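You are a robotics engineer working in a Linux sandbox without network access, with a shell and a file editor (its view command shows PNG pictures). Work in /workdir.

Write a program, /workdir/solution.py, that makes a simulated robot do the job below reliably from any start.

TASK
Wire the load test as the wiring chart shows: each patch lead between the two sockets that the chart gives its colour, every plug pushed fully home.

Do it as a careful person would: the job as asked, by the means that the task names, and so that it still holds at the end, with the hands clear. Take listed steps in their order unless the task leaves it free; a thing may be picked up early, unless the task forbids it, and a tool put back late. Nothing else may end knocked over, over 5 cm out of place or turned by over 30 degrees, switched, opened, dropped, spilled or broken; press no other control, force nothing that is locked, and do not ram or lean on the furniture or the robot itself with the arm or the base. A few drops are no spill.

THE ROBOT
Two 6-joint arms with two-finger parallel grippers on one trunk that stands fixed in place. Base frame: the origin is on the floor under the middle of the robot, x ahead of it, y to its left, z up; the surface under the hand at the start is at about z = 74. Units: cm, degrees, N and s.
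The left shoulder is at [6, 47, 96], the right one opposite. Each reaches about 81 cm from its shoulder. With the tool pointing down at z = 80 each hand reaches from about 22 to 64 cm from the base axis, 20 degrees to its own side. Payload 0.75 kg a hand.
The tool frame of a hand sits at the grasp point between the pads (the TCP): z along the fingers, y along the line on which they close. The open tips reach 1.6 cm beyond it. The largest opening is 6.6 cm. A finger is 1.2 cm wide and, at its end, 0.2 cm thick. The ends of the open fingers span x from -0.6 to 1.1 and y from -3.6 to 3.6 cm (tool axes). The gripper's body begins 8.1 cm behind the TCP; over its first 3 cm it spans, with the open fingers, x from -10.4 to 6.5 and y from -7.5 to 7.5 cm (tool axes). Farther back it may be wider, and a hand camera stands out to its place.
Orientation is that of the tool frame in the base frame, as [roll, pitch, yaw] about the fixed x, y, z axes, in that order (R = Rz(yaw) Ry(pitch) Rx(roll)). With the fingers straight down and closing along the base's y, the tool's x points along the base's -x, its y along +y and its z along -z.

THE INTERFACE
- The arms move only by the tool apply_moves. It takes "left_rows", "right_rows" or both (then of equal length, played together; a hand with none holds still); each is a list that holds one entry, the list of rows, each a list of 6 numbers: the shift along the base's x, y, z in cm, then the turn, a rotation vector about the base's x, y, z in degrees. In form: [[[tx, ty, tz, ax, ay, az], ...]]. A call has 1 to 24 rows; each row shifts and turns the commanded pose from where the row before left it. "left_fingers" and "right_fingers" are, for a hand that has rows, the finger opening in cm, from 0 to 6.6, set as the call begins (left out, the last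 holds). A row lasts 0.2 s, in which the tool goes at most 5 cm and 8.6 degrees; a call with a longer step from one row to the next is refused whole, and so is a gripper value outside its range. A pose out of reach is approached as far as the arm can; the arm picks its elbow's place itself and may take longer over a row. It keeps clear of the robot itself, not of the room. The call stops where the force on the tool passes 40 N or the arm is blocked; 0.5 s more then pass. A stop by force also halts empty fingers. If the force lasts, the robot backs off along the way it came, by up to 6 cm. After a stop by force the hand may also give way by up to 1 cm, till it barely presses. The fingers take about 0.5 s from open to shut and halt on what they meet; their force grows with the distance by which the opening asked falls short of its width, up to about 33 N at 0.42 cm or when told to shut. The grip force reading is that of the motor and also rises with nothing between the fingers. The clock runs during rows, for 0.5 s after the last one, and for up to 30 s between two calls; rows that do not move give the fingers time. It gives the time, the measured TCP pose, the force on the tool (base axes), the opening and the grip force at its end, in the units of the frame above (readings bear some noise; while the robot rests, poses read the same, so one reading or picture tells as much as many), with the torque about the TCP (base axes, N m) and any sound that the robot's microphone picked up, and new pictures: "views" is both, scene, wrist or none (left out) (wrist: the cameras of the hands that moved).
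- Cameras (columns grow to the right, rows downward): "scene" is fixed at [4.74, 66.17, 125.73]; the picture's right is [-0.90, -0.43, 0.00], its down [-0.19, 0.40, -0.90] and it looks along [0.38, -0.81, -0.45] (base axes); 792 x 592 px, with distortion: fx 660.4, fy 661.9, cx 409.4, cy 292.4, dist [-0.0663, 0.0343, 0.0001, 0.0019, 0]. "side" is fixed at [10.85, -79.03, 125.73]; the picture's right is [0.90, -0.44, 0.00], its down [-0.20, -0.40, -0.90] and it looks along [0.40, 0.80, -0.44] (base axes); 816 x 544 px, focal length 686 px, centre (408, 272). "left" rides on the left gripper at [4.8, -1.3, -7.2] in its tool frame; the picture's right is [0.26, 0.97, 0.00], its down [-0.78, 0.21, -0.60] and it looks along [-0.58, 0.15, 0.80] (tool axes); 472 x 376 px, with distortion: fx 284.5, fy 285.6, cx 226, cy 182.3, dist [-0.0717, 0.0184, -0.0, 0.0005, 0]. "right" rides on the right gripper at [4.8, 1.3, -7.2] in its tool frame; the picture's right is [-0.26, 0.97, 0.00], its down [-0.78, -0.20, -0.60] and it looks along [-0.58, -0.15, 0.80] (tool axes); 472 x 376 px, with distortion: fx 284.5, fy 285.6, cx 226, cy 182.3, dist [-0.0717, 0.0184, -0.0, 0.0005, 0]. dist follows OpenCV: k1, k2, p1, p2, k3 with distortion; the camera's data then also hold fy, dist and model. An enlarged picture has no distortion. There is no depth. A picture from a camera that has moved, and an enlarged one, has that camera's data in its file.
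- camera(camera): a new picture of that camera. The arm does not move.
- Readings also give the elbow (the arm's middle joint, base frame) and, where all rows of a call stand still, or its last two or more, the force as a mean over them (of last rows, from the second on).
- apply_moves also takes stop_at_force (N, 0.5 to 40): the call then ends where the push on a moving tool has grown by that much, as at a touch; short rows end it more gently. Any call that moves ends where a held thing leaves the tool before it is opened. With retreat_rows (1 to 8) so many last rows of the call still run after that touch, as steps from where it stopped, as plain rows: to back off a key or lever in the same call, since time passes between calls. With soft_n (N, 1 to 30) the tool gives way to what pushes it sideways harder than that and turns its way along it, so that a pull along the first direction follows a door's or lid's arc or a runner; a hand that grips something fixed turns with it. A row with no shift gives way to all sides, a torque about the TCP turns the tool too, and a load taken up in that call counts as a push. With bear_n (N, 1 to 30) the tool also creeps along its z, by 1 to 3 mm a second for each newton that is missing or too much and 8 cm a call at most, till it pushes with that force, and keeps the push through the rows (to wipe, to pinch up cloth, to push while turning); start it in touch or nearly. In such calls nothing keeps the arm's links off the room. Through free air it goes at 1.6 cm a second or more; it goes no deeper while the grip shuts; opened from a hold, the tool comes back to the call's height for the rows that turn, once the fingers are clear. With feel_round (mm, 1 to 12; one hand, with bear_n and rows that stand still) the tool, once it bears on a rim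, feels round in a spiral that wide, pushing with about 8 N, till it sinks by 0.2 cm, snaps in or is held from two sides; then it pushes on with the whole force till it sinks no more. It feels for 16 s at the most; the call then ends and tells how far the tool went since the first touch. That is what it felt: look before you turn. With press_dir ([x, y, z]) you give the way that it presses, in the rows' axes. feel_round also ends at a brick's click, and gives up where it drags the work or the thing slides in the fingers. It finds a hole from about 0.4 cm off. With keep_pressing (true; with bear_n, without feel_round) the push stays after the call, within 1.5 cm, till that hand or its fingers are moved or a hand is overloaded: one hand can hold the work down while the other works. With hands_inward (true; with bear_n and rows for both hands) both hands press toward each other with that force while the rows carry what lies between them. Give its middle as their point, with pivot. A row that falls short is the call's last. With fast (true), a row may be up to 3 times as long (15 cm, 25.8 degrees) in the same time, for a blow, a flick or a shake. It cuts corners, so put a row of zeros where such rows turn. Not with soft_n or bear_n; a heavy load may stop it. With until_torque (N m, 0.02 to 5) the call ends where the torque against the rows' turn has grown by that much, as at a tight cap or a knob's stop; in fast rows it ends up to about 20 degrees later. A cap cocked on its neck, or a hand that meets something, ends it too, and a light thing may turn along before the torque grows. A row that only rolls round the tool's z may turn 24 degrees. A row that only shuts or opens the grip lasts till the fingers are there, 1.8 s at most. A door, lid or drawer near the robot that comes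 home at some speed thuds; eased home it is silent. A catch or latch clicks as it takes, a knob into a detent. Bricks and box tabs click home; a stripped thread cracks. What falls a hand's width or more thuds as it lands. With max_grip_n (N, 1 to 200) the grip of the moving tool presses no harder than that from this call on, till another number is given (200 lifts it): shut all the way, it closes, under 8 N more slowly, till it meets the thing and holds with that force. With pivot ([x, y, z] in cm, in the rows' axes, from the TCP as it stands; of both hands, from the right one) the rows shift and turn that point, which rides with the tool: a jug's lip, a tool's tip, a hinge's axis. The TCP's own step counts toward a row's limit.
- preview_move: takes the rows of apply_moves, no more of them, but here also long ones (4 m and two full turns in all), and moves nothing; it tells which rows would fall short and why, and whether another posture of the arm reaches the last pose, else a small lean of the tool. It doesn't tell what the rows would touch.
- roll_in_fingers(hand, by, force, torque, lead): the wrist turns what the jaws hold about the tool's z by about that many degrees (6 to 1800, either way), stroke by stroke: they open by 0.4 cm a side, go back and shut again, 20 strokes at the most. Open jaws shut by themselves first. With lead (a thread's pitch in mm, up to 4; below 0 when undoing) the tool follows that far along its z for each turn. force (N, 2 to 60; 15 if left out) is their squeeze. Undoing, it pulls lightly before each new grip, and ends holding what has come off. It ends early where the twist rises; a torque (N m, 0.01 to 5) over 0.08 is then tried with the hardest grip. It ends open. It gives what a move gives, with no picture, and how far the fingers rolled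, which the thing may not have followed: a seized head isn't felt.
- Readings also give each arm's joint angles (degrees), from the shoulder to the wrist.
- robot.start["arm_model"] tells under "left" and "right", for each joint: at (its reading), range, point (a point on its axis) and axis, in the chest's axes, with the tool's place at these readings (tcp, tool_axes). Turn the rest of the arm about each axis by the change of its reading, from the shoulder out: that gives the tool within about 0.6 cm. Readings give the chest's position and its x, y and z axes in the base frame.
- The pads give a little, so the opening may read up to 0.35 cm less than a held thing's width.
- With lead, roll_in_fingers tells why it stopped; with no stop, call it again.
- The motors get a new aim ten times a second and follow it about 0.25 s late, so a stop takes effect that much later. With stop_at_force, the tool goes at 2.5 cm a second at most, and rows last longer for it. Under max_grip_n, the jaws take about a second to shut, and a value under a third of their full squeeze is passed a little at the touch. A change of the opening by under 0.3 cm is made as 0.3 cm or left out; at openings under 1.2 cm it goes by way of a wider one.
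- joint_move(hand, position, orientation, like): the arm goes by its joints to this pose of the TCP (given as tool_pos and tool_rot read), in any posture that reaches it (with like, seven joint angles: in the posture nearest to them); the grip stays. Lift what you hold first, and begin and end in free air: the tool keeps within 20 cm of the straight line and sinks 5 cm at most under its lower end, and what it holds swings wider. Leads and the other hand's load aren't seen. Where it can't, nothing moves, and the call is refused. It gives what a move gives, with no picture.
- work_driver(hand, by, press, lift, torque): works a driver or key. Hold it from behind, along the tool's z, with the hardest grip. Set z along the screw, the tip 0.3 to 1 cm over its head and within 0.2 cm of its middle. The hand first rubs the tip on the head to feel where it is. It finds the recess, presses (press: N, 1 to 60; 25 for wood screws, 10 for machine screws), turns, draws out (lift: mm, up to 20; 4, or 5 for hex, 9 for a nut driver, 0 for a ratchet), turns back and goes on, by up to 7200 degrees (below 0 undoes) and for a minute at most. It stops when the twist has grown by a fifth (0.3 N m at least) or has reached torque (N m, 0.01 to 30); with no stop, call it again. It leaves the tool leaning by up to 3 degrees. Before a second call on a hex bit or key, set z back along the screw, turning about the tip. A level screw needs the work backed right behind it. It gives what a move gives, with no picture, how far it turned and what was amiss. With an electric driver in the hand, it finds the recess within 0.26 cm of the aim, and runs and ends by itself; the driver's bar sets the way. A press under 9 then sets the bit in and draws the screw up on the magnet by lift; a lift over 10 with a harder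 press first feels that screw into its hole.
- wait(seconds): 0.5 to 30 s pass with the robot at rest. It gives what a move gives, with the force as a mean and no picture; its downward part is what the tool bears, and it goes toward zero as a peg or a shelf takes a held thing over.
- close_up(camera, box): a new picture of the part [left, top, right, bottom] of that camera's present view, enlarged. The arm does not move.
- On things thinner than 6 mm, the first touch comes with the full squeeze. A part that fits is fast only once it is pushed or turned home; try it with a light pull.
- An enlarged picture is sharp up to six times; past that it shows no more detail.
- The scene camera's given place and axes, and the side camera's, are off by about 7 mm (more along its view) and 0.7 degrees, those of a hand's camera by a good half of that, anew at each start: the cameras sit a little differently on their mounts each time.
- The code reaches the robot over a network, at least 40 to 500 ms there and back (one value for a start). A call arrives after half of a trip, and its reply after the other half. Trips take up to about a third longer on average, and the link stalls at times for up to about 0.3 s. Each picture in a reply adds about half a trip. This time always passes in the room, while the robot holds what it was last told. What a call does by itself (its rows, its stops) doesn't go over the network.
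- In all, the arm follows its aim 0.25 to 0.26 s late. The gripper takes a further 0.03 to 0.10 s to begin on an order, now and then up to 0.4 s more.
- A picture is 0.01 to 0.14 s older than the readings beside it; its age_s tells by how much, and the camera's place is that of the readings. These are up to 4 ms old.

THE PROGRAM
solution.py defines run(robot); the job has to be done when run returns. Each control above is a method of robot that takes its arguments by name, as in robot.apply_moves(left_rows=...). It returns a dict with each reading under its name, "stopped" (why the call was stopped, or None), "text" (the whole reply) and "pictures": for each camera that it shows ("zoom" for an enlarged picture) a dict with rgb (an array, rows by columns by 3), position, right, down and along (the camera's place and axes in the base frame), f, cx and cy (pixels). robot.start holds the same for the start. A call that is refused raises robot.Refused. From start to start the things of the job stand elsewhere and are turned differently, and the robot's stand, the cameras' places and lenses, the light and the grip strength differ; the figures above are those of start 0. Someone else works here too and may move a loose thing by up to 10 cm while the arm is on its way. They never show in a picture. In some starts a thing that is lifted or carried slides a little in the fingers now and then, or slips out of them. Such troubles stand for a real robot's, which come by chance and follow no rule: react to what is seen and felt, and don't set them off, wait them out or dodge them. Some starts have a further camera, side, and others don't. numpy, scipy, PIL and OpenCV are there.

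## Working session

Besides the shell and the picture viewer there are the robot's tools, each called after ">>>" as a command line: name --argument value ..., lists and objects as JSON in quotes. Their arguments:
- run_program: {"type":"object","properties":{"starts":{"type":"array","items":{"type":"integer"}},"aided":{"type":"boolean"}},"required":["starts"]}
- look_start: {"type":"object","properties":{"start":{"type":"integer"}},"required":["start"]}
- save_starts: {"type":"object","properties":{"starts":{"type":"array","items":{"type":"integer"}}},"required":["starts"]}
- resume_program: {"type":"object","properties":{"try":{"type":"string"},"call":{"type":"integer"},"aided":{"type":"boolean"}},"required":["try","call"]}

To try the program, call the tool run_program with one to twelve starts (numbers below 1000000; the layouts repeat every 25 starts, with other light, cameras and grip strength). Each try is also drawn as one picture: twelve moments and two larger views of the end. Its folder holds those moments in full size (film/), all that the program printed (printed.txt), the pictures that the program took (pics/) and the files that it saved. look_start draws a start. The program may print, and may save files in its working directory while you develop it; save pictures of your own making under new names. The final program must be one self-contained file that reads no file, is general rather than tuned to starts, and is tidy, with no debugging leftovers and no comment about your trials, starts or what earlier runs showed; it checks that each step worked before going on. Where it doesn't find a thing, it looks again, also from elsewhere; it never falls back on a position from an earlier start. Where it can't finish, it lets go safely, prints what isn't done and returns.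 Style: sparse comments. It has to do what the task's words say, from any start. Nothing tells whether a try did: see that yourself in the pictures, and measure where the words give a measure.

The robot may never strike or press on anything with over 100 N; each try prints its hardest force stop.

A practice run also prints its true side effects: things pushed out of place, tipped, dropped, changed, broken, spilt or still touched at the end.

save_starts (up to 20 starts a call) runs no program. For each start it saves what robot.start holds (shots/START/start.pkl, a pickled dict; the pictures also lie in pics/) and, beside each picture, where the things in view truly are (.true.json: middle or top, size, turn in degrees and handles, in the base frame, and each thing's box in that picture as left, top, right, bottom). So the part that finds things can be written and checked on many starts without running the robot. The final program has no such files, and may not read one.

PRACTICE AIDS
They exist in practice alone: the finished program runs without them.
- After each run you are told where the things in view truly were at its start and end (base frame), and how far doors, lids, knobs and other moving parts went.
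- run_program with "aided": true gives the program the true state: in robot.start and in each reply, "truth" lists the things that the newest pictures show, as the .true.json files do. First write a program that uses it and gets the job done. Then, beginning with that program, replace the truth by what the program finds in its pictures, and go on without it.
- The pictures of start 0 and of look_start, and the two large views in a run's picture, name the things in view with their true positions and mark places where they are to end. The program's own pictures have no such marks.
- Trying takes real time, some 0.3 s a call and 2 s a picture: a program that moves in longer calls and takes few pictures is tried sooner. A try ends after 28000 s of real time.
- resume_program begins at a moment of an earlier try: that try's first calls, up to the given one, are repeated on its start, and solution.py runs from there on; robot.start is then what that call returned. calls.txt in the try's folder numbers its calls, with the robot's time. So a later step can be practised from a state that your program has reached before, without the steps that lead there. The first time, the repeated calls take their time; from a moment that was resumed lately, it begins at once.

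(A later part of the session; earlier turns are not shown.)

```bash
cd /workdir; cat dev/p2_plugs.py dev/p3_held.py dev/p4_hand.py
```

```text
LYING_OUTLINE = ([(a, BARREL_R, angle) for angle in (0, 180) for a in np.linspace(-1.2, 1.2, 6)]
                 + [(SHOULDER, BARREL_R, angle) for angle in (25, 40, 55, 125, 140, 155)]
                 + [(a, r, angle) for a, r in ((-2.0, 0.33), (-2.4, 0.26), (-3.0, 0.2)) for angle in (0, 180)])


def ramp(x, low, high):
    return np.clip((x - low) / (high - low), 0, 1)


def wood_colour(views):
    """The table's colour, which serves as this camera's white balance."""
    pixels = np.concatenate([v.rgb[:80:2, ::2].reshape(-1, 3) for v in views]).astype(np.float32)
    return np.median(pixels[(pixels[:, 0] > 1.08 * pixels[:, 2]) & (pixels[:, 0] < 2.2 * pixels[:, 2])], 0)


def colour_maps(view):
    """For each lead colour, how well each pixel matches it, from 0 to 1."""
    relative = cv2.GaussianBlur(view.rgb.astype(np.float32), (0, 0), 0.7) / view.arm.wood
    r, g, b = np.log(relative + 0.05).transpose(2, 0, 1)
    maps = {'red': ramp(r - g, 0.2, 0.65),
            'yellow': ramp(np.minimum(r, g) - b, 0.25, 0.65) * ramp(r - g, 0.5, 0.3),
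            'green': ramp(g - r, 0.2, 0.65) * ramp(g - b, -0.25, -0.05),
            'blue': ramp(b - g, 0.2, 0.55) * ramp(g - r, 0.05, 0.25)}
    level = relative.mean(2)
    distance = (view.pos[2] - TABLE) / max(-view.axes[2, 2], 0.8)
    size = int(2.4 * view.f[0] / distance) | 1
    around = cv2.morphologyEx(level, cv2.MORPH_CLOSE, np.ones((size, size), np.uint8))
    shade = level / (np.minimum(around, 1.1) + 0.02) - 0.7 * np.clip(b - r, -0.15, 0.35)
    maps['black'] = ramp(shade, 0.66, 0.38) * (1 - np.max(list(maps.values()), 0))
    return maps


def outline(view, centre, axis, parts):
    """Points and outward normals on the outlines of many plugs.

    Each row of parts gives a place along the axis, the radius there, and the angle round the rim
    from the left flank (0) over the far side (90) to the right flank (180).
    """
    centre, axis = centre[:, None], axis[:, None]
    along, radius, angle = np.array(parts, float).T[..., None]
    sight = unit(centre + along * axis - view.pos)
    side, slant = unit(np.cross(axis, sight)), (axis * sight).sum(-1, keepdims=True)
    far, ahead = np.cross(side, axis) * np.sign(slant), unit(axis - slant * sight)
    c, s = np.cos(np.radians(angle)), np.sin(np.radians(angle))
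    return centre + along * axis + radius * (c * side - s * far), unit((np.abs(slant) + 0.01) * c * side + s * ahead)


def lying_score(view, likeness, trials, probe):
    """How well plugs at (x, y, yaw) on the table explain the colour map."""
    centre = np.c_[trials[:, :2], np.full(len(trials), view.arm.table + BARREL_R)]
    axis = heading(trials[:, 2])
    points, normals = outline(view, centre, axis, LYING_OUTLINE)
    edge = view.sample(likeness, points - normals * min(probe, 0.2)) - view.sample(likeness, points + normals * probe)
    left, right, front, tail = edge.reshape(len(trials), 4, -1).mean(2).T
    core = view.sample(likeness, centre[:, None] + np.array([-1, 0, 1, -2.1, -3.2, 2.7, 3.9])[:, None] * axis[:, None])
    return 0.4 * np.minimum(left, right) + 0.2 * front + 0.15 * tail + core @ [0.04, 0.04, 0.04, 0.07, 0.06, -0.05, -0.08]


def in_sight(view, x, y, yaw):
    """Whether a plug lying there would be wholly in the picture and clear of the open fingers."""
    along, side = heading(yaw), heading(yaw + 90)
    points = [np.array([x, y, view.arm.table + BARREL_R]) + a * along + s * side
              for a, s in ((-3, 0), (-1.5, 0.7), (-1.5, -0.7), (1.8, 0.7), (1.8, -0.7))]
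    return view.sample(view.clear, np.array([points])).min() > 0.5


def find_plugs(view, likeness, low, high):
    """Plugs of one colour that lie on the table between two corners, as (score, x, y, yaw), best first."""
    scale = 5
    grid = plane_grid(np.r_[low, view.arm.table + BARREL_R], X, Y, *np.subtract(high, low), scale)
    top = view.sample(likeness, grid)
    thick = cv2.GaussianBlur(top, (0, 0), 0.4 * scale) - 0.6 * cv2.GaussianBlur(top, (0, 0), 1.6 * scale)
    spots = sorted(peaks(thick, 0.3, 7), key=lambda p: -thick[tuple(p)])[:14]
    around = np.array(list(product(np.linspace(-1, 1, 7), np.linspace(-1, 1, 7), range(0, 360, 12))))
    found = []
    for j, i in spots:
        trials = around + np.r_[grid[j, i, :2], 0]
        values = lying_score(view, likeness, trials, 0.3)
        if values.max() > 0.3:
            best, value = climb(lambda t, s: lying_score(view, likeness, t, 0.12 + 0.15 * s),
                                trials[values.argmax()], [0.15, 0.15, 4])
            found.append(np.r_[value, best[:2], (best[2] + 180) % 360 - 180])
    kept = []
    for plug in sorted(found, key=lambda p: -p[0]):
        if plug[0] > 0.3 and in_sight(view, *plug[1:]) and all(np.linalg.norm(plug[1:3] - other[1:3]) > 1.1 for other in kept):
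            kept.append(plug)
    return kept


HELD_OUTLINE = np.array(
    [(a, BARREL_R, 0) for a in np.linspace(-1.2, 1.2, 9)] + [(a, BARREL_R, 180) for a in (-1.2, -1.0, -0.8, -0.6)]
    + [(SHOULDER, BARREL_R, angle) for angle in range(20, 135, 12)]
    + [(a, r, angle) for a, r in ((-1.5, 0.49), (-2.4, 0.26)) for angle in (-15, -30, 195, 210)]
    + [(a, 0.4 + 0.155 * (a + 1.5), angle) for a in (-1.95, -2.15, -2.35) for angle in (0, 180)]
    + [(a, PIN_R, angle) for a in (2.35, 2.6, 2.85) for angle in (0, 180)]
    + [(2.9, PIN_R, angle) for angle in (35, 60, 90, 120, 145)])


def tones(view, blur):
    """Brightness and two hues on a scale on which equal steps are about equally telling."""
    r, g, b = np.log(cv2.GaussianBlur(view.rgb.astype(np.float32), (0, 0), blur) + 12).transpose(2, 0, 1)
    return np.dstack([(r + g + b) / 3, 1.5 * (r - g), 0.75 * (r + g) - 1.5 * b])


def find_edges(view, image, points, normals, reach):
    """How far along its normal the strongest edge lies from each point, and how strong it is."""
    offsets = np.linspace(-1.4 * reach, 1.4 * reach, 29)
    profile = view.sample(image, points[:, None] + normals[:, None] * offsets[:, None]).reshape(len(points), 29, -1)
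    slope = np.linalg.norm(profile[:, 6:] - profile[:, :-6], axis=2)
    peak = slope.argmax(1)[:, None]
    weight = np.maximum(slope - 0.6 * slope.max(1, keepdims=True), 0) * (np.abs(np.arange(23) - peak) < 6) + 1e-9
    return weight @ offsets[3:-3] / weight.sum(1), slope.max(1)


def find_held(view, pitch):
    """Middle and axis of the plug in the fingers, and the share of its outline that was seen."""
    frame = view.rot * attitude(0, pitch).inv()
    nominal = view.tcp + frame.apply([0.4, 0, -1.4])
    ways = np.array([frame.apply(X), frame.apply(Y), unit(nominal - view.pos)])
    parts = HELD_OUTLINE * [1, 1, view.arm.side] + [0, 0, 90 - 90 * view.arm.side]
    spread = np.array([0.8, 0.12, 0.5, 1.5, 7])

    def pose(p):
        return nominal + p[:, :3] @ ways, frame.apply(unit(np.c_[np.ones(len(p)), np.tan(np.radians(p[:, 3:]))]))

    def score(trials, shrink):
        points, normals = outline(view, *pose(trials), parts)
        probe = normals * (0.025 + 0.035 * shrink)
        step = np.linalg.norm(view.sample(soft, points + probe) - view.sample(soft, points - probe), axis=2)
        return (step / (step + 0.15)).mean(1) - 0.004 * ((trials / spread) ** 2).sum(1)

    soft, sharp = tones(view, 1.8), tones(view, 1.2)
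    trials = np.array(list(product(np.arange(-1.4, 1.5, 0.1), np.linspace(-0.18, 0.18, 7), [-0.5, 0, 0.5, 1], [0], range(-16, 17, 4))))
    values = score(trials, 1)
    starts = [trials[np.where(trials[:, 2] == depth, values, -1).argmax()] for depth in np.unique(trials[:, 2])]
    p = max((climb(score, start, [0.07, 0.03, 0.15, 1, 2], (1, 0.4)) for start in starts), key=lambda fit: fit[1])[0]
    for reach in (0.07, 0.05):
        points, normals = (a[0] for a in outline(view, *pose(p[None]), parts))
        offset, strength = find_edges(view, sharp, points, normals, reach)
        target, weight = view.project(points + normals * offset[:, None]), strength / (strength + 0.1)
        across = unit(view.project(points + normals * 0.01) - view.project(points))

        def misfit(p):
            miss = ((view.project(outline(view, *pose(p[None]), parts)[0][0]) - target) * across).sum(1)
            return np.r_[miss * weight * 1000 / view.f[0], p / spread]

        fit = least_squares(misfit, p, loss='cauchy', x_scale=spread)
        p = fit.x
    centre, axis = pose(p[None])
    return centre[0], axis[0], np.mean((np.abs(fit.fun[:-5]) < 1.5) & (strength > 0.05))


def find_hole(view, socket, reach=1.3):
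    """Middle of the socket's ring on the panel's plane, its apparent size, and the share of it that was seen."""
    angles = np.radians(np.arange(0, 360, 6))
    spokes = np.c_[0 * angles, np.cos(angles), np.sin(angles)]
    level = tones(view, 1.2)[..., 0].copy()

    def fall(centres, radius, probe):
        inner, outer = (view.sample(level, centres[:, None] + spokes * (radius + d)) for d in (-probe, probe))
        return np.tanh((inner - outer) / 0.4)

    steps = np.arange(-reach, reach + 0.01, 0.05)
    centres = socket + np.array(list(product([0], steps, steps)))
    votes = np.maximum(fall(centres, RING_R, 0.08), 0).mean(1) + 0.5 * np.maximum(-fall(centres, HOLE_R, 0.08), 0).mean(1)
    centre, size = centres[votes.argmax()], 1.0
    radii, normals = np.repeat([RING_R, HOLE_R], len(spokes)), np.tile(spokes, (2, 1))
    for window in (0.09, 0.06):
        offset = find_edges(view, level, centre + normals * size * radii[:, None], normals, window)[0]
        clear = np.r_[fall(centre[None], size * RING_R, 0.08)[0], -fall(centre[None], size * HOLE_R, 0.08)[0]] > 0.6
        points = centre + normals * (size * radii + offset)[:, None]

        def misfit(p):
            miss = np.linalg.norm(points[:, 1:] - p[:2], axis=1) - p[2] * radii - p[3] * (radii < RING_R)
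            return np.r_[miss[clear] / 0.012, (p[2] - 1) / 0.03, p[3] / 0.02]

        fit = least_squares(misfit, np.r_[centre[1:], size, 0], loss='cauchy')
        centre, size = np.r_[socket[0], fit.x[:2]], fit.x[2]
    return centre, size, (np.abs(fit.fun[:-2]) < 2).sum() / len(radii)


SEATED_OUTLINE = np.array(
    [(a, BARREL_R, angle) for a in np.linspace(-1.1, 1.1, 5) for angle in (0, 180)]
    + [(SHOULDER, BARREL_R, angle) for angle in range(30, 151, 15)]
    + [(a, r, angle) for a, r in ((-1.5, 0.49), (-2.4, 0.26)) for angle in (-15, -30, 195, 210)]
    + [(a, 0.4 + 0.155 * (a + 1.5), angle) for a in (-1.95, -2.15, -2.35) for angle in (0, 180)])


def find_seated(view, socket):
    """The hole, how far a plug in it stands out from home, and how clearly a plug is there."""
    hole, image = find_hole(view, socket, 0.7)[0], tones(view, 1.5)

    def score(trials, shrink):
        axis = unit(np.c_[np.ones(len(trials)), np.tan(np.radians(trials[:, 1:3]))])
        centre = hole + trials[:, 3:] * Y - (PIN_ROOT + trials[:, :1]) * axis
        points, normals = outline(view, centre, axis, SEATED_OUTLINE)
        probe = normals * (0.04 + 0.04 * shrink)
        step = np.linalg.norm(view.sample(image, points + probe) - view.sample(image, points - probe), axis=2)
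        return (step / (step + 0.15)).mean(1) - 0.01 * ((trials[:, 1:] / [4, 4, 0.06]) ** 2).sum(1)

    trials = np.array(list(product(np.arange(-0.3, 1.5, 0.08), range(-8, 9, 2), range(-2, 11, 3), [0])))
    best, value = climb(score, trials[score(trials, 1).argmax()], [0.05, 1, 1.5, 0.03], (1, 0.4))
    return hole, best[0], value
GRIP_BEHIND = 0.6


def touch_height(pitch, roll, opening=2.6):
    """Height of the TCP when the fingertips meet the table."""
    pitch, roll = np.radians([pitch, roll])
    return (1.6 * np.cos(pitch) + 0.85 * np.sin(pitch)) * np.cos(roll) + opening / 2 * abs(np.sin(roll))


def grasp_pose(arm, plug, grip, opening=2.6):
    """Pose of the hand with its tips on the table beside the plug; grip is (pitch, roll, turn from the plug's heading)."""
    pitch, roll, turn = grip
    yaw, height = (plug[3] + turn + 180) % 360 - 180, touch_height(pitch, roll, opening)
    behind = GRIP_BEHIND * heading(plug[3]) - (25 - pitch) / 50 * heading(yaw)
    aside = (height - BARREL_R) * np.tan(np.radians(roll)) * heading(yaw - 90)
    return np.r_[plug[1:3], arm.table + height] - behind + aside, attitude(yaw, pitch, roll)


def spanned(view, plug, colours):
    """Whether a cable of one of these colours runs over the plug's barrel or right beside it."""
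    maps = colour_maps(view)
    steps = np.array(list(product(np.linspace(-1.6, 1.2, 15), np.linspace(-0.9, 0.9, 10))))
    points = np.r_[plug[1:3], view.arm.table + 1] + steps @ heading(np.array([plug[3], plug[3] + 90]))
    return any(view.sample(maps[c] * view.clear, points[None]).mean() > 0.07 for c in colours)


def way_down(view, colour, plug, grip, panel):
    """Where along the plug the fingertips can best come down among the other leads: (cost, along, left gap, right gap)."""
    maps = colour_maps(view)
    ends = np.r_[plug[1:3], view.arm.table + BARREL_R] + np.outer([-1.5, 1.3], heading(plug[3]))
    cv2.line(maps[colour], *view.project(ends).astype(int).tolist(), 0, int(1.6 * view.f[0] / np.linalg.norm(ends[0] - view.pos)))
    clutter = np.max(list(maps.values()), 0) * view.clear
    foreign = np.max([m for c, m in maps.items() if c != colour], 0) * view.clear
    forward, left = heading(plug[3] + grip[2]), heading(plug[3] + grip[2] + 90)
    sole = np.linspace(-0.4, 1.5, 9)[:, None, None] * forward
    options = []
    for along in np.arange(-4, 3.1, 0.5):
        centre = np.r_[plug[1:3], view.arm.table + 0.5] + (along - GRIP_BEHIND) * heading(plug[3])
        if along > 0 and centre[0] > panel - 3:
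            continue
        cost, gaps = 0.25 * abs(along), []
        for side in (left, -left):
            def cost_of(gap):
                under = view.sample(clutter, centre + sole + np.array([gap - 0.15, gap + 0.1, gap + 0.4])[:, None] * side)
                within = view.sample(foreign, centre + sole + np.linspace(0, gap, 5)[:, None] * side)
                return 3 * np.sort(under.ravel())[-3:].mean() + 3 * within.mean() + 0.8 * (1.3 - gap)

            gaps.append(min((1.3, 1.1, 0.95), key=cost_of))
            cost += cost_of(gaps[-1])
        options.append((cost, along, *gaps))
    return min(options)


def lower(arm, height):
    """Down until the fingertips touch; says whether they got to the table."""
    for push in (4, 6, 9):
        before = arm.pos[2]
        arm.send([[0, 0, -0.15, 0, 0, 0]] * 24, stop_at_force=push)
        above = arm.pos[2] - arm.table - height
        if above < (0.25 if arm.touched else -0.3) or (push > 4 and above < 0.7 and before - arm.pos[2] < 0.12):
            break
    if above < (0.3 if arm.touched else 0.7):
        arm.table, arm.touched = arm.table + above * (0.5 if arm.touched else 1), True
        return 0.0
    return above


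def offset_seen(view, colour, plug):
    """How far the plug between the open fingers is from where it was thought to be."""
    likeness = colour_maps(view)[colour]
    best, score = climb(lambda t, s: lying_score(view, likeness, t, 0.12 + 0.15 * s), plug[1:], [0.3, 0.3, 4])
    return np.r_[0, best - plug[1:]] * (score > 0.6)


def ways_to_draw(view, colour, low, high, anchors):
    """Where the fingertips can straddle a lead's cable and draw it aside: (merit, place, yaw, goal)."""
    maps = {c: m * view.clear for c, m in colour_maps(view).items()}
    clutter = np.max(list(maps.values()) + [1 - view.clear], 0)
    foreign = np.max([m for c, m in maps.items() if c != colour], 0)
    grid = plane_grid(np.r_[low, view.arm.table + 0.2], X, Y, *np.subtract(high, low), 5)
    cable = grid[tuple(peaks(cv2.GaussianBlur(view.sample(maps[colour], grid), (0, 0), 0.8), 0.35, 3)[:400].T)]
    yaws, ways, found = np.arange(-90, 90, 10), np.arange(0, 360, 15), []

    def around(image, place, yaw, alongs, asides):
        steps = np.array(list(product(alongs, asides)))
        return view.sample(image, place + steps[:, :1] * heading(yaw)[:, None] + steps[:, 1:] * heading(yaw + 90)[:, None])

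    for place, length in product(cable, (4, 6, 8, 11)):
        line = around(maps[colour], place, yaws, np.linspace(-1, 1, 7), [0]).mean(1)
        beside = around(clutter, place, yaws, np.linspace(-0.9, 0.9, 7), [-1.3, -1, -0.7, 0.7, 1, 1.3])
        merits = 2 * ramp(line, 0.2, 0.7) - 1 - np.sort(beside)[:, -4:].mean(1) + 0.3 * np.abs(heading(yaws)[:, 1]) * (line > 0.6)
        goals = place + length * heading(ways)
        crossed = np.sort(around(foreign, place, ways, np.arange(1, length + 1, 0.2), [-1, 0, 1]))[:, -6:].mean(1)
        gains = 0.06 * np.linalg.norm(goals[:, None] - cable, axis=2).min(1) + 0.05 * (high[0] - goals[:, 0]) - 1.5 * crossed
        gains -= 9 * ((goals[:, :2] < low) | (goals[:, :2] > high)).any(1)
        for anchor in anchors:
            gains -= 9 * (np.linalg.norm(goals - anchor, axis=1) > 24)
        if merits.max() > 0.2:
            found.append((merits.max() + gains.max(), place, yaws[merits.argmax()], goals[gains.argmax()]))
    return found
```

```bash
cd /workdir; sed -n 1,260p dev/p5_job.py
```

```text
SURE, LIKELY = 0.62, 0.52
SEATED_DEPTH = 1.68


def strain(arm, poses, panel):
    """What it costs to pass through these poses: near full stretch, a straight wrist or the instruments."""
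    stretch, bend, sideways = np.transpose([arm.posture(*pose) for pose in poses])
    corners = np.vstack([pos + rot.apply(list(product((-10.4, 7), (-7.5, 7.5), [-8.1]))) for pos, rot in poses[:1]])
    if stretch.max() > 0.975 or ((corners[:, 0] > panel - 1) & (corners[:, 2] < TABLE + 11)).any():
        return np.inf
    return 30 * max(stretch.max() - 0.91, 0) + 0.3 * max(14 - np.hypot(np.maximum(bend, 0), sideways).min(), 0)


class Job:
    def __init__(self, robot):
        self.robot = robot
        self.arms = [Arm(robot, 'left'), Arm(robot, 'right')]
        self.sockets = self.wiring = self.panel = None
        self.seated, self.loose = set(), set()
        self.lying = {colour: [] for colour in COLOURS}
        self.last_seen = {}
        self.failures, self.draws = Counter(), Counter()

    def note(self, tag, **data):
        pass

    def ends(self, colour):
        return [k for k, c in enumerate(self.wiring) if c == colour]

    def free_sockets(self, colour):
        return [k for k in self.ends(colour) if k not in self.seated | self.loose]

    def park(self, arm):
        if not arm.parked:
            arm.move(([25, 42 * arm.side, 104], attitude()), fingers=OPEN, rest=0)
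            arm.parked = True

    def use(self, arm):
        self.park(self.arms[arm is self.arms[0]])
        arm.parked = False
        return arm

    def look(self, arm, place, pitch, inward=0):
        self.use(arm).move((np.array(place, float), attitude(-inward * arm.side, pitch)), fingers=OPEN, rest=2, look=True)
        return arm.view()

    def survey(self):
        """Calibrate both hands' cameras on the row of sockets, and find the sockets with them."""
        views, tops = [arm.view() for arm in self.arms], []
        for arm in self.arms:
            s = arm.side
            views += [self.look(arm, place, 25) for place in ([29, 22 * s, 100], [38, 6 * s, 88], [29, 5 * s, 103])]
            tops += [self.look(arm, [29, y * s, 102], 0, 8) for y in (7, 24)]
            own = [v for v in views + tops if v.arm is arm]
            calibrate_fingers(arm, own)
            arm.wood = wood_colour(own[-2:])
        rings = [find_rings(view, PANEL) for view in views]
        for arm, y, pitch in product(self.arms[::-1], (2, 12), (12, 30)):
            if SOCKETS not in map(len, rings):
                views.append(self.look(arm, [23, y * arm.side, 106], pitch))
                rings.append(find_rings(views[-1], PANEL))
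        if SOCKETS not in map(len, rings):
            raise Failed('the sockets are not all seen')
        whole = list(map(len, rings)).index(SOCKETS)
        self.sockets = views[whole].hit(rings[whole], 0, PANEL)
        for least, doubt in ((5, 4), (2, 1)):
            sightings = [(v, p, match_row(v, p, self.sockets, doubt)) for v, p in zip(views, rings) if len(p) >= least]
            self.sockets = fit_rig(self.arms, [s for s in sightings if s[2] is not None], self.sockets)
            for view in views + tops:
                view.place()
        self.panel = self.sockets[:, 0].mean()
        self.read_wiring()
        for view in tops:
            self.search(view)

    def read_wiring(self):
        middle = self.sockets.mean(0)
        near, far = self.arms[::-1 if middle[1] < 2 else 1]
        for arm, x, inward in ((near, 25, 10), (near, 22, 16), (near, 22, 4), (far, 24, 10), (far, 22, 20)):
            y = arm.side * max(arm.side * middle[1], -2)
            self.look(arm, [x, y, 94], 32, inward)
            view = arm.zoom(middle + [[17, 22, 18], [17, -22, 18], [13, 0, 6]], 8)
            self.wiring = read_chart(view, middle)
            self.note('chart', view=view, wiring=self.wiring)
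            if self.wiring:
                return
        raise Failed('the chart cannot be read')

    def search(self, view, least=SURE):
        """Bring the list of lying plugs up to date with a picture taken with open fingers."""
        view.clear = view.arm.clear
        maps = colour_maps(view)
        right, left = self.sockets[[-1, 0], 1]
        low, high = (20, right - 14), (self.panel - 0.5, left + 14)
        for colour in COLOURS:
            count = len(self.free_sockets(colour))
            found = find_plugs(view, maps[colour] * view.clear, low, high) if count else []
            found = [p for p in found if p[0] > (least if right - 7 < p[2] < left + 7 else 0.82)]
            unseen = [p for p in self.lying[colour] if not in_sight(view, *p[1:])
                      and all(np.linalg.norm(p[1:3] - other[1:3]) > 2 for other in found)]
            self.lying[colour] = (found + unseen)[:count]
            if found:
                self.last_seen[colour] = np.mean([p[2] for p in found[:count]])
        self.note('search', view=view, lying=self.lying)

    def missing(self, colour):
        return len(self.lying[colour]) < len(self.free_sockets(colour))

    def look_down(self, x, y):
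        y = np.clip(y, self.sockets[-1, 1] - 5, self.sockets[0, 1] + 5)
        arm = min(self.arms, key=lambda arm: 12 * arm.parked - arm.side * y)
        reach = max(arm.side * y, 0.6 * (x - 29))
        return self.look(arm, [x, arm.side * reach, 102], 0, 8 + 2 * (reach - arm.side * y))

    def overlook(self, colour):
        """Look down on the table where this lead was, and farther afield while a plug of it is missing."""
        y = self.last_seen.get(colour, self.sockets[self.ends(colour), 1].mean())
        for shift, x, least in ((0, 27, SURE), (-14, 25, SURE), (14, 25, SURE), (0, 35, LIKELY), (-26, 27, LIKELY), (26, 27, LIKELY)):
            self.search(self.look_down(x, y + shift), least)
            if not self.missing(colour):
                return

    def loop(self, colour):
        """Points on the table along the loop that this lead makes once it is plugged in."""
        a, b = self.sockets[self.ends(colour), 1]
        u = np.sin(np.linspace(-np.pi / 2, np.pi / 2, 25))
        return np.c_[self.panel - 2 - np.sqrt(235 - (a - b) ** 2 / 4) * np.sqrt(1 - np.abs(u) ** 2.5), (a + b + (a - b) * u) / 2]

    def covering(self, first, second):
        """How much the finished loop of one lead would hinder the plugs of another."""
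        loop, cost = self.loop(first), 0
        low, high = loop[:, 1].min(), loop[:, 1].max()
        beyond = max(max(low - y, y - high, 0) for y in self.sockets[self.ends(second), 1])
        for plug in self.lying[second]:
            cost += (1.5 + 2 * ramp(plug[1], 39, 44)) * ramp(np.linalg.norm(loop - plug[1:3], axis=1).min(), 3.5, 1)
            cost += ramp(min(plug[2] - low, high - plug[2]), -2, 1) * ramp(plug[1], 32, 38) * (0.3 + 0.15 * beyond)
        return cost

    def next_lead(self):
        """A lead that is begun is finished first; else the order is taken in which finished loops hinder least."""
        left = [c for c in COLOURS if self.free_sockets(c)]
        costs = {(a, b): self.covering(a, b) for a, b in permutations(left, 2)}

        def cost(order):
            return (sum(costs[a, b] for k, a in enumerate(order) for b in order[k + 1:])
                    + 12 * len(self.free_sockets(order[0])) + 8 * max(self.failures[order[0]] - 2, 0))

        return min(permutations(left), key=cost)[0]

    def insertion(self, arm, socket, pitch):
        """Cost and roll of the easiest pose at the socket."""
        home = self.sockets[socket] + [-2, 0, 1.4]
        return min((strain(arm, [(home, attitude(0, pitch, roll))], self.panel) + 0.003 * roll ** 2, roll)
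                   for roll in -arm.side * np.arange(0, 31, 5))

    def grasps(self, arm, plug, pitch, goal, roll_there, turns):
        """Cost and grip of each way to take the plug up and carry it to the goal."""
        for roll, turn in product(-arm.side * np.array([0, 5, 10]), turns):
            place, rot = grasp_pose(arm, plug, (pitch, roll, turn))
            yaw = (plug[3] + turn + 180) % 360 - 180
            poses = [(place, rot)] + [(place + t * (goal - place) + 5 * Z,
                                       attitude((1 - t) * yaw, pitch, roll + t * (roll_there - roll))) for t in (0, 0.3, 0.6)]
            if abs(yaw) < 105:
                yield (strain(arm, poses, self.panel) + 0.01 * roll ** 2 + 0.06 * (25 - pitch) + 0.1 * min(abs(turn), 40),
                       (pitch, roll, turn))

    def awkward(self, colour, plug, socket):
        """What speaks against beginning the lead with this plug and socket."""
        cost = 0.1 * abs(plug[2] - self.sockets[socket, 1])
        for partner in self.lying[colour]:
            if partner is not plug and len(self.free_sockets(colour)) == 2:
                way = 1 if socket == self.ends(colour)[0] else -1
                cost += 6 * (way * (plug[2] - partner[2]) < 0) + 0.8 * max(way * (partner[2] - self.sockets[socket, 1]) + 3.5, 0)
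        return cost + 4 * self.failures[colour, tuple(np.round(plug[1:3] / 3))]

    def choose(self, colour):
        """The best (plug, arm, grip, socket, roll there); the socket is None if the plug has to be moved first."""
        options = []
        for plug, socket, arm in product(self.lying[colour], self.free_sockets(colour), self.arms):
            awkward = self.awkward(colour, plug, socket) + 0.3 * arm.parked
            for pitch in (25, 20, 15):
                there, roll = self.insertion(arm, socket, pitch)
                if np.isfinite(there):
                    options += [(awkward + there + cost, plug, arm, grip, socket, roll) for cost, grip in self.grasps(
                        arm, plug, pitch, self.sockets[socket] - [6, 0, 2], roll, (0, -12, 12, -24, 24))]
            for pitch, turns in ((25, (0, -24, 24)), (10, (0, -24, 24)), (0, (0, 180))):
                options += [(awkward + 9 + cost, plug, arm, grip, None, 0) for cost, grip in self.grasps(
                    arm, plug, pitch, np.array([38, arm.side, TABLE + 2]), 0, turns)]
        cost, *best = min(options, key=lambda option: option[0], default=[np.inf])
        if not np.isfinite(cost):
            raise Hindered(f'no {colour} plug is within reach')
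        return best

    def examine(self, arm, colour, plug):
        """A close look from above, just before the plug is taken; returns the picture and the plug's place."""
        y = max(arm.side * plug[2], min(plug[1] - 47, 1))
        view = self.look(arm, [plug[1] - 5, arm.side * y, TABLE + 14], 15, 8 + 3 * (y - arm.side * plug[2]))
        view.clear = arm.clear
        found = find_plugs(view, colour_maps(view)[colour] * view.clear, plug[1:3] - 4, plug[1:3] + 4)
        found = [p for p in found if p[0] > LIKELY and np.linalg.norm(p[1:3] - plug[1:3]) < 1.5
                 and heading(p[3]) @ heading(plug[3]) > 0.94]
        self.note('examine', view=view, colour=colour, plug=plug, found=found)
        if not found:
            self.lying[colour] = [p for p in self.lying[colour] if p is not plug]
            self.search(view)
            raise (Moved if plug[0] > SURE else Hindered)(f'the {colour} plug is not where it was')
        return view, found[0]

    def pick(self, arm, colour, plug, grip):
        view, plug = self.examine(arm, colour, plug)
        cost, along, left, right = way_down(view, colour, plug, grip, self.panel)
        plugged = [c for c in COLOURS if c != colour and len(self.free_sockets(c)) < 2]
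        self.note('way', cost=cost, along=along, left=left, right=right, spanned=spanned(view, plug, plugged))
        if cost + 1.5 * (plug[1] > 39 and spanned(view, plug, plugged)) > 1.6 + 0.6 * self.draws[colour]:
            raise Hindered(f'other leads lie too near the {colour} plug')
        opening, height = left + right, touch_height(*grip[:2], left + right)
        sideways = heading(plug[3] + grip[2] + 90)

        def above(along, lift):
            place, rot = grasp_pose(arm, plug, grip, opening)
            return place + along * heading(plug[3]) + (left - right) / 2 * sideways + lift * Z, rot

        place, rot = above(along, 7)
        arm.move((place + [min(self.panel - 6 - place[0], 0), 0, 2], rot), above(along, 4), above(along, 1.8),
                 step=2.5, rest=2, fingers=opening, look=True)
        for _ in range(3):
            plug = plug + offset_seen(arm.view(), colour, plug) * (abs(along) < 2.2)
            miss = (above(along, 0)[0] - arm.pos) @ sideways
            self.note('hover', view=arm.view(), colour=colour, plug=plug, miss=miss)
            if abs(miss) < min(left, right) - 0.8:
                break
            arm.move(above(along, 3.5), above(along, 1.8), step=1.5, rest=2, look=True)
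        gap = lower(arm, height)
        if gap > 0.55:
            raise Hindered(f'something is in the way of the {colour} plug')
        for _ in range(3):
            slide = (above(0, 0)[0] - arm.pos) @ heading(plug[3])
            if abs(slide) < 0.45:
                break
            arm.move((arm.pos + (slide - 0.2 * np.sign(slide)) * heading(plug[3]), arm.rot), step=0.7, rest=2, look=True)
            plug = plug + offset_seen(arm.view(), colour, plug)
            self.note('slid', view=arm.view(), colour=colour, plug=plug, slide=slide)
        for _ in range(2):
            press = 0.3 + np.clip(arm.pos[2] - arm.table - height, 0, 0.6)
            arm.move((arm.pos - press * Z, arm.rot), step=0.3, fingers=opening)
            arm.grip(0)
            self.note('grip', arm=arm, colour=colour, gap=gap, press=press)
            if 0.99 < arm.width < 1.25:
                break
        self.lying[colour] = [p for p in self.lying[colour] if np.linalg.norm(p[1:3] - plug[1:3]) > 2]
        if not arm.holds():
            raise Failed(f'the {colour} plug is not in the fingers')
        back = arm.pos - 2 * heading(plug[3]) + 1.2 * Z
        return [(back, arm.rot), (np.array([min(back[0], self.panel - 6), back[1], TABLE + 9]), arm.rot)]

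    def aim(self, arm, socket, pitch, reach):
        """The held plug's tip and axis, and the hole, all from one close picture."""
        if not arm.holds():
            raise Failed('the plug has slipped out of the fingers')
        frame = arm.rot * attitude(0, pitch).inv()
```

```bash
cd /workdir; sed -n 260,510p dev/p5_job.py; cat dev/rec.py dev/nv.py dev/sm.py dev/wrap_resume.py
```

```text
        frame = arm.rot * attitude(0, pitch).inv()
        view = arm.zoom(np.array([arm.pos + frame.apply([-2.4, 0, -1.5]), self.sockets[socket] + 0.9 * Z]), 12)
        centre, axis, seen = find_held(view, pitch)
        hole, size, share = find_hole(view, self.sockets[socket] + arm.panel_error * X, reach)
        ahead = frame.inv().apply(centre - view.tcp)[0]
        self.note('aim', view=view, socket=socket, pitch=pitch, miss=hole - centre - PIN_TIP * axis, axis=np.degrees(axis[1:]), seen=seen, size=size, share=share, ahead=ahead)
        if seen < max(0.6 - 0.04 * self.failures[self.wiring[socket]], 0.45) or not -0.3 < ahead < 1.7:
            raise Failed('the plug sits badly in the fingers')
        return centre + PIN_TIP * axis, axis, view.pos + (hole - view.pos) / size ** 0.4 if share > 0.25 else None

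    def line_up(self, arm, socket, pitch, reach):
        """Bring the pin square in front of the hole; returns what is left between them."""
        for attempt in range(6):
            tip, axis, hole = self.aim(arm, socket, pitch, reach if attempt == 0 else 0.7)
            if hole is None:
                arm.move((arm.pos + [-0.3, -0.5 * arm.side, 0], arm.rot), rest=2)
                continue
            miss = hole - tip + 0.07 * Z
            if 0.6 < miss[0] < 1.6 and np.hypot(*miss[1:]) < 0.25 * miss[0] and axis[0] > np.cos(np.radians(2.5)):
                return miss
            turn = Rot.from_rotvec(np.cross(axis, X) * (axis[0] < np.cos(np.radians(1.2))))
            goal, rot = hole - 0.9 * X + turn.apply(arm.pos - tip), turn * arm.rot
            arm.move((goal - 2 * X, rot), (goal, rot), step=1.0, rest=2)
            if np.linalg.norm(goal - arm.pos) > 2:
                raise Failed('the lead is caught')
        raise Failed('the pin cannot be lined up')

    def enter(self, arm, socket, pitch):
        """Put the pin into the hole under a light push; returns the hand's x where the pin is at the panel."""
        for attempt in range(4):
            miss = self.line_up(arm, socket, pitch, 1.3 if attempt == 0 else 0.7)
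            touch, arm.snapped = arm.pos + miss, False
            arm.move((touch - 0.35 * X, arm.rot), step=0.25, rest=2)
            self.note('fed', arm=arm, left=touch - arm.pos, miss=miss)
            arm.bear(6 * X, advance=touch[0] - arm.pos[0] + 0.45)
            if 0.15 < arm.pos[0] - touch[0] < 0.7:
                arm.bear(10 * X)
            if 0.35 < arm.pos[0] - touch[0] < 0.6:
                arm.bear(12 * X - 3 * Z, 12 * X + 3 * Z, 12 * X)
            depth = arm.pos[0] - touch[0]
            if depth > 0.6:
                return touch[0]
            self.note('missed', depth=depth)
            if depth < 0.3:
                arm.panel_error += 0.6 * max(depth - 0.04, -0.4)
            arm.bear(0 * X)
            arm.move((arm.pos - X, arm.rot), (arm.pos - 2 * X, arm.rot), step=1.1, rest=2)
        raise Failed('the pin does not find the hole')

    def push_home(self, arm, reached):
        """Push harder, at last with a wiggle against jamming, till the plug snaps in; returns the last push."""
        push, limit = 0, reached + 1.7
        for load, side in ((10, 0), (14, 0), (18, 0), (20, 5 * Z), (20, 4 * Y), (24, 8 * Z), (24, 6 * Y)):
            if arm.snapped or arm.reply['stopped'] or np.linalg.norm(arm.force) > 33 or arm.pos[0] > limit:
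                break
            advance = max(arm.pos[0] - reached, 0)
            push, reached = load, reached + advance
            arm.bear(*(push * X + way * side for way in ((-1, 1, 0) if np.any(side) else [0])), advance=advance)
        self.note('pushed', load=push, heard=arm.snapped)
        arm.bear(0 * X)
        return push

    def insert(self, arm, path, socket, pitch, roll):
        rot = attitude(0, pitch, roll)
        before = self.sockets[socket] - (PIN_TIP + GRIP_BEHIND + 2.7) * X + attitude(0, 0, roll).apply([0, -0.4 * arm.side, -1.4])
        arm.move(*path, (before + [-1, 0, 4], rot), (before - X, rot), (before, rot), step=2.5, rest=2)
        panel = self.enter(arm, socket, pitch)
        if self.push_home(arm, panel + 0.5) <= 20 and arm.snapped:
            arm.panel_error += 0.8 * np.clip(arm.pos[0] - panel - SEATED_DEPTH, -0.3, 0.4)
        (self.seated if arm.snapped else self.loose).add(socket)

    def inspect(self, sockets):
        """Look at neighbouring sockets and note which hold a plug, and which of these are home."""
        places = self.sockets[sockets]
        arm = self.arms[int(places[:, 1].mean() < 0)]
        self.look(arm, places.mean(0) + [-11, 0, 9], 20, 8)
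        view = arm.zoom(np.vstack([places + Z, places - 4.5 * X]), 25)
        for socket in sockets:
            hole, gap, clear = find_seated(view, self.sockets[socket] + arm.panel_error * X)
            self.note('inspect', view=view, socket=socket, gap=gap, clear=clear)
            self.seated.discard(socket), self.loose.discard(socket)
            if clear > 0.45:
                (self.seated if gap < min(0.04 + 0.12 * self.failures[socket], 0.35) else self.loose).add(socket)
        return arm, hole - (PIN_ROOT + gap) * X

    def finish(self, socket):
        """Take a fresh, deep hold of a plug that hangs in its socket and push it home."""
        arm, middle = self.inspect([socket])
        if socket not in self.loose:
            return
        _, roll, pitch = min(self.insertion(arm, socket, pitch) + (pitch,) for pitch in (25, 20, 15))
        rot = attitude(0, pitch, roll)
        place, up = middle + attitude(0, 0, roll).apply([0.7, 0, -0.9]), -rot.apply(Z)
        arm.move((place + 5 * up + 2 * Z, rot), (place + 3 * up, rot), (place, rot), step=1.5, rest=2, fingers=2.4)
        arm.grip(0)
        arm.snapped = False
        self.failures[socket] += 1
        if arm.holds():
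            self.push_home(arm, arm.pos[0])
        if arm.snapped:
            self.loose.remove(socket)
            self.seated.add(socket)
        elif arm.holds() and self.failures[socket] % 3 == 0:
            self.loose.remove(socket)
            self.withdraw(arm, pitch)
        self.release(arm)

    def free_spot(self, y):
        """A place near y on the table that is clear of loops and plugs."""
        loops = [self.loop(c) for c in COLOURS if not self.free_sockets(c)]
        taken = np.vstack([np.zeros((1, 2))] + loops + [p[1:3] for plugs in self.lying.values() for p in plugs])
        spots = np.array(list(product((33, 36, 39, 42), y + np.arange(-5, 6))))
        room = np.linalg.norm(spots[:, None] - taken, axis=2).min(1)
        return spots[(np.minimum(room, 4) - 0.1 * np.abs(spots - [39, y]).sum(1)).argmax()]

    def put_down(self, arm, path, spot, pitch, yaw=0):
        rot, height = attitude(yaw, pitch), touch_height(pitch, 0, 1.2)
        arm.move(*path, (np.r_[spot, TABLE + 9], rot), (np.r_[spot, arm.table + height + 1.5], rot), step=2.5)
        arm.send([[0, 0, -0.15, 0, 0, 0]] * 9, stop_at_force=6)

    def withdraw(self, arm, pitch):
        back = arm.pos - 3.5 * X
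        spot = self.free_spot(arm.side * max(arm.side * back[1], 3))
        self.put_down(arm, [(back, arm.rot), (back + 3 * Z, arm.rot)], spot, pitch)

    def release(self, arm):
        arm.grip(2.4)
        up = -arm.rot.apply(Z)
        arm.move((arm.pos + 4 * up, arm.rot), (arm.pos + 4 * up + [-3, 0, 7], arm.rot), step=2.5, rest=0)

    def let_go(self):
        """Lay down what a hand still holds, and lift that hand clear."""
        for arm in self.arms:
            if 0.6 < arm.width < 1.6 and arm.pos[2] > arm.table + 3:
                self.withdraw(arm, np.degrees(np.arccos(-arm.rot.apply(Z)[2])))
            if arm.pos[2] < arm.table + 11:
                self.release(arm)

    def draw_out(self, colour):
        """Straddle a lead's cable where it lies free and draw it along the table, so that its plugs come into the open."""
        self.draws[colour] += 1
        right, left = self.sockets[[-1, 0], 1]
        y, ways = self.last_seen.get(colour, self.sockets[self.ends(colour), 1].mean()), []
        anchors = self.sockets[[k for k in self.ends(colour) if k in self.seated]]
        for shift in (0, -12, 12, -26, 26):
            view = self.look_down(26, y + shift)
            view.clear = view.arm.clear
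            for merit, place, yaw, goal in ways_to_draw(view, colour, (25, right - 4), (self.panel - 8, left + 4), anchors):
                for arm in self.arms:
                    poses = [(p + 1.6 * Z, attitude(yaw)) for p in (place, goal)]
                    tried = self.failures[colour, tuple(np.round(place[:2] / 3))]
                    ways.append((merit - 0.2 * strain(arm, poses, self.panel) - 0.1 * arm.parked - 0.4 * tried, arm, place, yaw, goal))
            merit, *way = max(ways, key=lambda way: way[0], default=[-np.inf])
            self.note('draw', view=view, merit=merit, way=way)
            if merit > 1.9 - 0.02 * abs(shift):
                break
        if merit < 0.5:
            raise Failed(f'the {colour} lead cannot be drawn out')
        arm, place, yaw, goal = way
        rot, height = attitude(yaw), touch_height(0, 0)
        self.failures[colour, tuple(np.round(place[:2] / 3))] += 1
        self.use(arm).move((place + 12 * Z, rot), (place + (height + 4) * Z, rot), (place + (height + 1.6) * Z, rot), step=2.5, rest=2, fingers=2)
        if lower(arm, height) > 0.55:
            raise Failed(f'something is in the way of the {colour} lead')
        # A plugged lead runs loosely through the fingers, which end crosswise so that its free end stays on the table.
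        turn = np.copysign(90, yaw if abs(yaw) > 25 else place[1] - (left + right) / 2) - yaw if len(anchors) else 0
        arm.grip(0.8 if len(anchors) else 0)
        for part in (0.3, 0.65, 1):
            level = min(arm.pos[2], arm.table + height) - 0.2 if len(anchors) else arm.table + height + 0.8
            arm.move((np.r_[(place + part * (goal - place))[:2], level], attitude(yaw + part * turn)), step=1)
        self.lying[colour], self.last_seen[colour] = [], (y + goal[1]) / 2
        self.release(arm)

    def plug_in(self, colour):
        if self.missing(colour) and self.draws[colour] <= self.failures[colour]:
            raise Hindered(f'a {colour} plug is not to be seen')
        plug, arm, grip, socket, roll = self.choose(colour)
        self.note('wire', colour=colour, plug=plug, socket=socket, arm=arm, grip=[int(g) for g in grip], roll=int(roll))
        self.failures[colour, tuple(np.round(plug[1:3] / 3))] += 1
        partner = [p[2] for p in self.lying[colour] if p is not plug]
        path = self.pick(arm, colour, plug, grip)
        self.lying[colour] = []
        if socket is None:
            yaw = np.clip((plug[3] + 360) % 360 - 180 - 100 * np.sign(plug[3]), -100, 100) if grip[2] == 180 else 0
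            self.last_seen[colour] = 0
            self.put_down(arm, path, self.free_spot(4 * arm.side), grip[0], yaw)
        else:
            self.last_seen[colour] = np.mean([self.sockets[socket, 1]] + 3 * partner)
            self.insert(arm, path, socket, grip[0], roll)
        self.release(arm)

    def step(self):
        """Do the next thing: push a loose plug home, look for a plug, plug one in, or draw its lead into the open."""
        if self.loose:
            return self.finish(min(self.loose, key=self.failures.__getitem__))
        colour = self.next_lead()
        if self.missing(colour):
            self.overlook(colour)
            if not self.missing(colour):
                return
        try:
            self.plug_in(colour)
        except Moved as trouble:
            self.note('trouble', text=str(trouble))
            self.failures[colour] += 0.3
        except Failed as trouble:
            self.note('trouble', text=str(trouble))
            self.failures[colour] += 1
            self.let_go()
            if isinstance(trouble, Hindered):
                self.draw_out(colour)

    def wire(self):
        for _ in range(45):
            self.note('state', job=self)
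            try:
                self.step()
                if len(self.seated) == SOCKETS:
                    for first in range(0, SOCKETS, 2):
                        self.inspect([first, first + 1])
            except Exception as trouble:
                self.note('trouble', text=repr(trouble), error=trouble)
                self.let_go()
            if len(self.seated) == SOCKETS:
                return


def run(robot):
    job = Job(robot)
    try:
        job.survey()
        job.wire()
    except Exception as trouble:
        print('Stopped:', trouble)
    job.let_go()
    for arm in job.arms:
        job.park(arm)
    undone = sorted(set(range(SOCKETS)) - job.seated)
    if not job.wiring:
        print('Not done: no lead is plugged in.')
    elif undone:
        print('Not done:', ', '.join(f'{job.wiring[k]} plug in socket {k + 1} from the left' for k in undone))
    else:
        print('All leads are wired as the chart shows.')
import traceback,copy,pickle,time,numpy as np
np.set_printoptions(precision=2,suppress=True,linewidth=170)
class Rec:
    def __init__(s,robot): s.r=robot; s.start=robot.start; s.Refused=robot.Refused; s.n=0; s.truth=robot.start.get('truth'); s.out=open('log.txt','w'); s.notes=[]; s.calls=[]; s.t=0
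    def say(s,*a): print(*a,file=s.out,flush=True)
    def __getattr__(s,name):
        f=getattr(s.r,name)
        def g(**k):
            r=f(**k); s.n+=1
            if r.get('truth'): s.truth=r['truth']
            s.t=r.get('time',s.t)
            s.calls.append((name,k,{a:b for a,b in r.items() if a not in('pictures','text')}))
            h='left' if 'left_rows' in k else 'right' if 'right_rows' in k else k.get('hand')
            if h and h+'_tool_pos' in r:
                ex={a:b for a,b in r.items() if not a.startswith(('left_','right_','chest','left j','right j','stop')) and a not in('text','pictures','truth','time','stopped')}
                s.say('  ',s.n,h[0],r[h+'_tool_pos'],r[h+'_tool_rot'],'F',r.get(h+'_mean force',r[h+'_ft_force']),'w',r[h+'_width'],'q4,5 %d %d'%tuple(r[h+'_joint angles'][4:6]),(r['stopped'] or '')[11:70],'t',r['time'],ex or '')
            return r
        return g
def freeze(x):
    n=type(x).__name__
    if n=='Arm': a=copy.copy(x); a.robot=None; a.reply=None; return a
    if n in('Job','Dev'): return {k:freeze(v) for k,v in x.__dict__.items() if k!='robot'}
    if isinstance(x,Exception): return None
    if n=='Counter': return x.copy()
    if n=='View': v=copy.copy(x); v.arm=freeze(x.arm); v.clear=None; v.arm.clear=None if not hasattr(v.arm,'clear') else v.arm.clear.astype(bool); return v
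    if isinstance(x,(list,tuple)): return [freeze(i) for i in x]
    if isinstance(x,dict): return {k:freeze(i) for k,i in x.items()}
    return copy.deepcopy(x)
def note(s,tag,**d):
    R=s.robot; R.notes.append(dict(tag=tag,n=R.n,truth=R.truth,sockets=copy.deepcopy(s.sockets),seated=set(s.seated),**freeze(d)))
    def f(k,v):
        n=type(v).__name__
        if n=='Arm': return v.name
        if n=='View' or k=='error': return ''
        if k=='way': return ' '.join(getattr(i,'name',None) or str(i) for i in v)
        if k=='lying': return ' '.join(c[:3]+str([np.round(p,1).tolist() for p in P]) for c,P in v.items() if P)
        if isinstance(v,float): return f'{k}={v:.2f}'
        return f'{k}={v}'
    if 'error' in d and type(d['error']).__name__ not in('Failed','Hindered','Moved'): R.say(''.join(traceback.format_exception(d['error'])))
    if tag=='state': return R.say(R.n,'STATE',sorted(s.seated),sorted(s.loose))
    R.say(R.n,tag.upper(),*[f(k,v) for k,v in d.items()])
def save(R): pickle.dump(R.start,open('start.pkl','wb')); pickle.dump(R.notes,open('notes.pkl','wb')); pickle.dump(R.calls,open('calls.pkl','wb'))

def restore(robot,Dev,cases):
    """cases: (run, call) pairs; the one whose readings match is taken"""
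    import os,full
    now=robot.start
    for run,call in cases:
        C=pickle.load(open(f'/workdir/runs/{run}/calls.pkl','rb')); r=[c[2] for c in C[:call] if 'left_tool_pos' in c[2]][-1]
        if all(np.allclose(r[h+'_tool_pos'],now[h+'_tool_pos'],atol=.1) for h in('left','right')): break
    else: raise Exception('no case matches')
    f=f'/workdir/runs/{run}/start.pkl'; R=Rec(robot); R.start=pickle.load(open(f if os.path.exists(f) else f'/workdir/shots/{run[9:]}/start.pkl','rb'))
    j=Dev(R); N=pickle.load(open(f'/workdir/runs/{run}/notes.pkl','rb')); R.n=call if 0 else 0
    def take(a):
        b=j.arms[a.name=='right']
        for k in('offsets','slack','mount','table','touched','wood','panel_error'): setattr(b,k,getattr(a,k))
        b.clear=np.float32(a.clear)
    for n in N:
        if n['n']>call: break
        j.sockets=n['sockets']; j.seated=set(n['seated']); j.panel=j.sockets[:,0].mean()
        if n['tag']=='chart': j.wiring=n['wiring']
        if n['tag']=='search':
            j.lying=n['lying']
            for c,P in j.lying.items():
                if P: j.last_seen[c]=np.mean([p[2] for p in P])
        if 'view' in n: take(n['view'].arm)
        if n['tag']=='state':
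            for k,v in n['job'].items():
                if k=='arms': [take(a) for a in v]
                else: setattr(j,k,v)
    for a in j.arms: a.read(now); a.reply=dict(now,pictures={}); a.parked=abs(a.pos[1])>38 and a.pos[2]>100
    return R,j,(run,call)
import sys; sys.path.insert(0,'/workdir/dev')
import pickle,glob,cv2,numpy as np
from full import *
from mont import montage
np.set_printoptions(precision=2,suppress=True,linewidth=170)
_c={}
def load(d):
    if d not in _c: _c[d]=pickle.load(open(f'/workdir/runs/{d}/notes.pkl','rb'))
    return _c[d]
def notes(pat,*tags):
    out=[]
    for p in sorted(glob.glob(f'/workdir/runs/{pat}/notes.pkl')):
        d=p.split('/')[-2]
        for n in load(d):
            if not tags or n['tag'] in tags:
                n['run']=d; n['id']=f"{d[:3]}s{d[9:]}#{n['n']}"
                if 'view' in n and n['view'].clear is None: n['view'].clear=np.ones(n['view'].rgb.shape[:2],np.float32)
                out.append(n)
    return out
def bgr(v,gamma=1.0,k=1):
    im=v.rgb[...,::-1].copy()
    if gamma!=1: im=(255*(im/255.)**gamma).astype(np.uint8)
    if k!=1: im=cv2.resize(im,None,fx=k,fy=k,interpolation=cv2.INTER_CUBIC)
    return im
def dots(im,uv,col=(255,0,255),r=1,k=1):
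    for u in np.reshape(uv,(-1,2)): cv2.circle(im,tuple(np.round(((u+.5)*k-.5)*16).astype(int)),r*16,col,-1,cv2.LINE_AA,4)
def show(ims,cols,size=None,labels=None,f='a'): cv2.imwrite(f'/workdir/v/{f}.png',montage([i[::-1,::-1].copy() for i in ims],cols,size,labels))
if __name__=='__main__':
    N=[n for n in notes(sys.argv[1]) if 'view' in n and (n['tag'] in sys.argv[2].split(',') or str(n['n']) in sys.argv[2].split(','))]
    a,b=(map(int,sys.argv[5].split(':')) if len(sys.argv)>5 else (0,99)); N=N[a:b]
    w=int(sys.argv[4]); show([bgr(n['view'],.8) for n in N],int(sys.argv[3]),(w,int(w*376/472)),[n['id'][3:]+n['tag'] for n in N])
import sys; sys.path.insert(0,'/workdir/dev')
import nv
from nv import *
only='-a' not in sys.argv
for run in sorted(r for p in sys.argv[1:] for r in glob.glob('/workdir/runs/'+p)):
    d=run.split('/')[-1]; L=[]; s=''; bad=False; ok=0; aims=0
    for n in notes(d)+[dict(tag='state',n=0)]:
        t=n['tag']
        if t=='state':
            if s and (bad or not only): L.append(s)
            elif 'P' in s: ok+=1
            s=''; bad=False; n0=n['n']; aims=0; continue
        if t in('search','chart') : continue
        if not s: s='%d'%n0
        if t=='wire': s+=' %s(%.1f %.0f,%.0f,%.0f) s%s %s %s'%(n['colour'][:3],*n['plug'],n['socket'],n['arm'].name[0],','.join(map(str,n['grip']+[n['roll']])))
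        if t=='way' and (n['cost']>.5 or n['spanned']): s+=' way%.1f/%.1f%s'%(n['cost'],n['along'],'S'*n['spanned'])
        if t=='grip' and not .99<n['arm'].width<1.1: s+=' w%.2f'%n['arm'].width
        if t=='aim': s+=' a'+('%.0f'%(100*n['seen']) if n['seen']<.65 else '')+('h%.0f'%(100*n['share']) if n['share']<.4 else '')+('>%.1f'%n['ahead'] if not -.1<n['ahead']<1.4 else '')
        if t=='missed': s+=' miss%.2f'%n['depth']; bad=True
        if t=='pushed': s+=' P%d%s'%(n['load'],'+-'[not n['heard']]); bad|=not n['heard']
        if t=='trouble': s+=' !!'+n['text'].replace('the ','').replace(' plug','')[:44]; bad=True
        if t=='draw': s+=' D%.1f'%n['merit']+('(%.0f,%.0f>%.0f,%.0f)'%(*n['way'][1][:2],*n['way'][3][:2]) if n['way'] else ''); bad=True
        if t=='inspect' and (n['gap']>-.0 or n['clear']<.55): s+=' I%d:%.2f,%.2f'%(n['socket'],n['gap'],n['clear']); bad=True
    print('==',d,'clean',ok); print('\n'.join(L)); nv._c.clear()
import sys,traceback; sys.path.insert(0,'/workdir/dev')
from full import *
import rec
class Dev(Job):
    note=rec.note
CASES={('018_start2',21):'blue',('017_start1',174):'black',('017_start1',367):'black',('017_start2',205):'blue',('017_start3',358):'blue',('017_start4',204):'blue'}
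def run(robot):
    R,j,case=rec.restore(robot,Dev,CASES); c=CASES[case]
    try:
        for a in j.arms: a.panel_error=.35
        j.draw_out(c); j.overlook(c)
        for _ in range(3):
            if j.free_sockets(c) or j.loose: j.step()
    except Exception as e: R.say(traceback.format_exc()); print(repr(e))
    finally: print(len(j.seated),{k:v for k,v in j.failures.items() if type(k)==str},R.n); rec.save(R)
```

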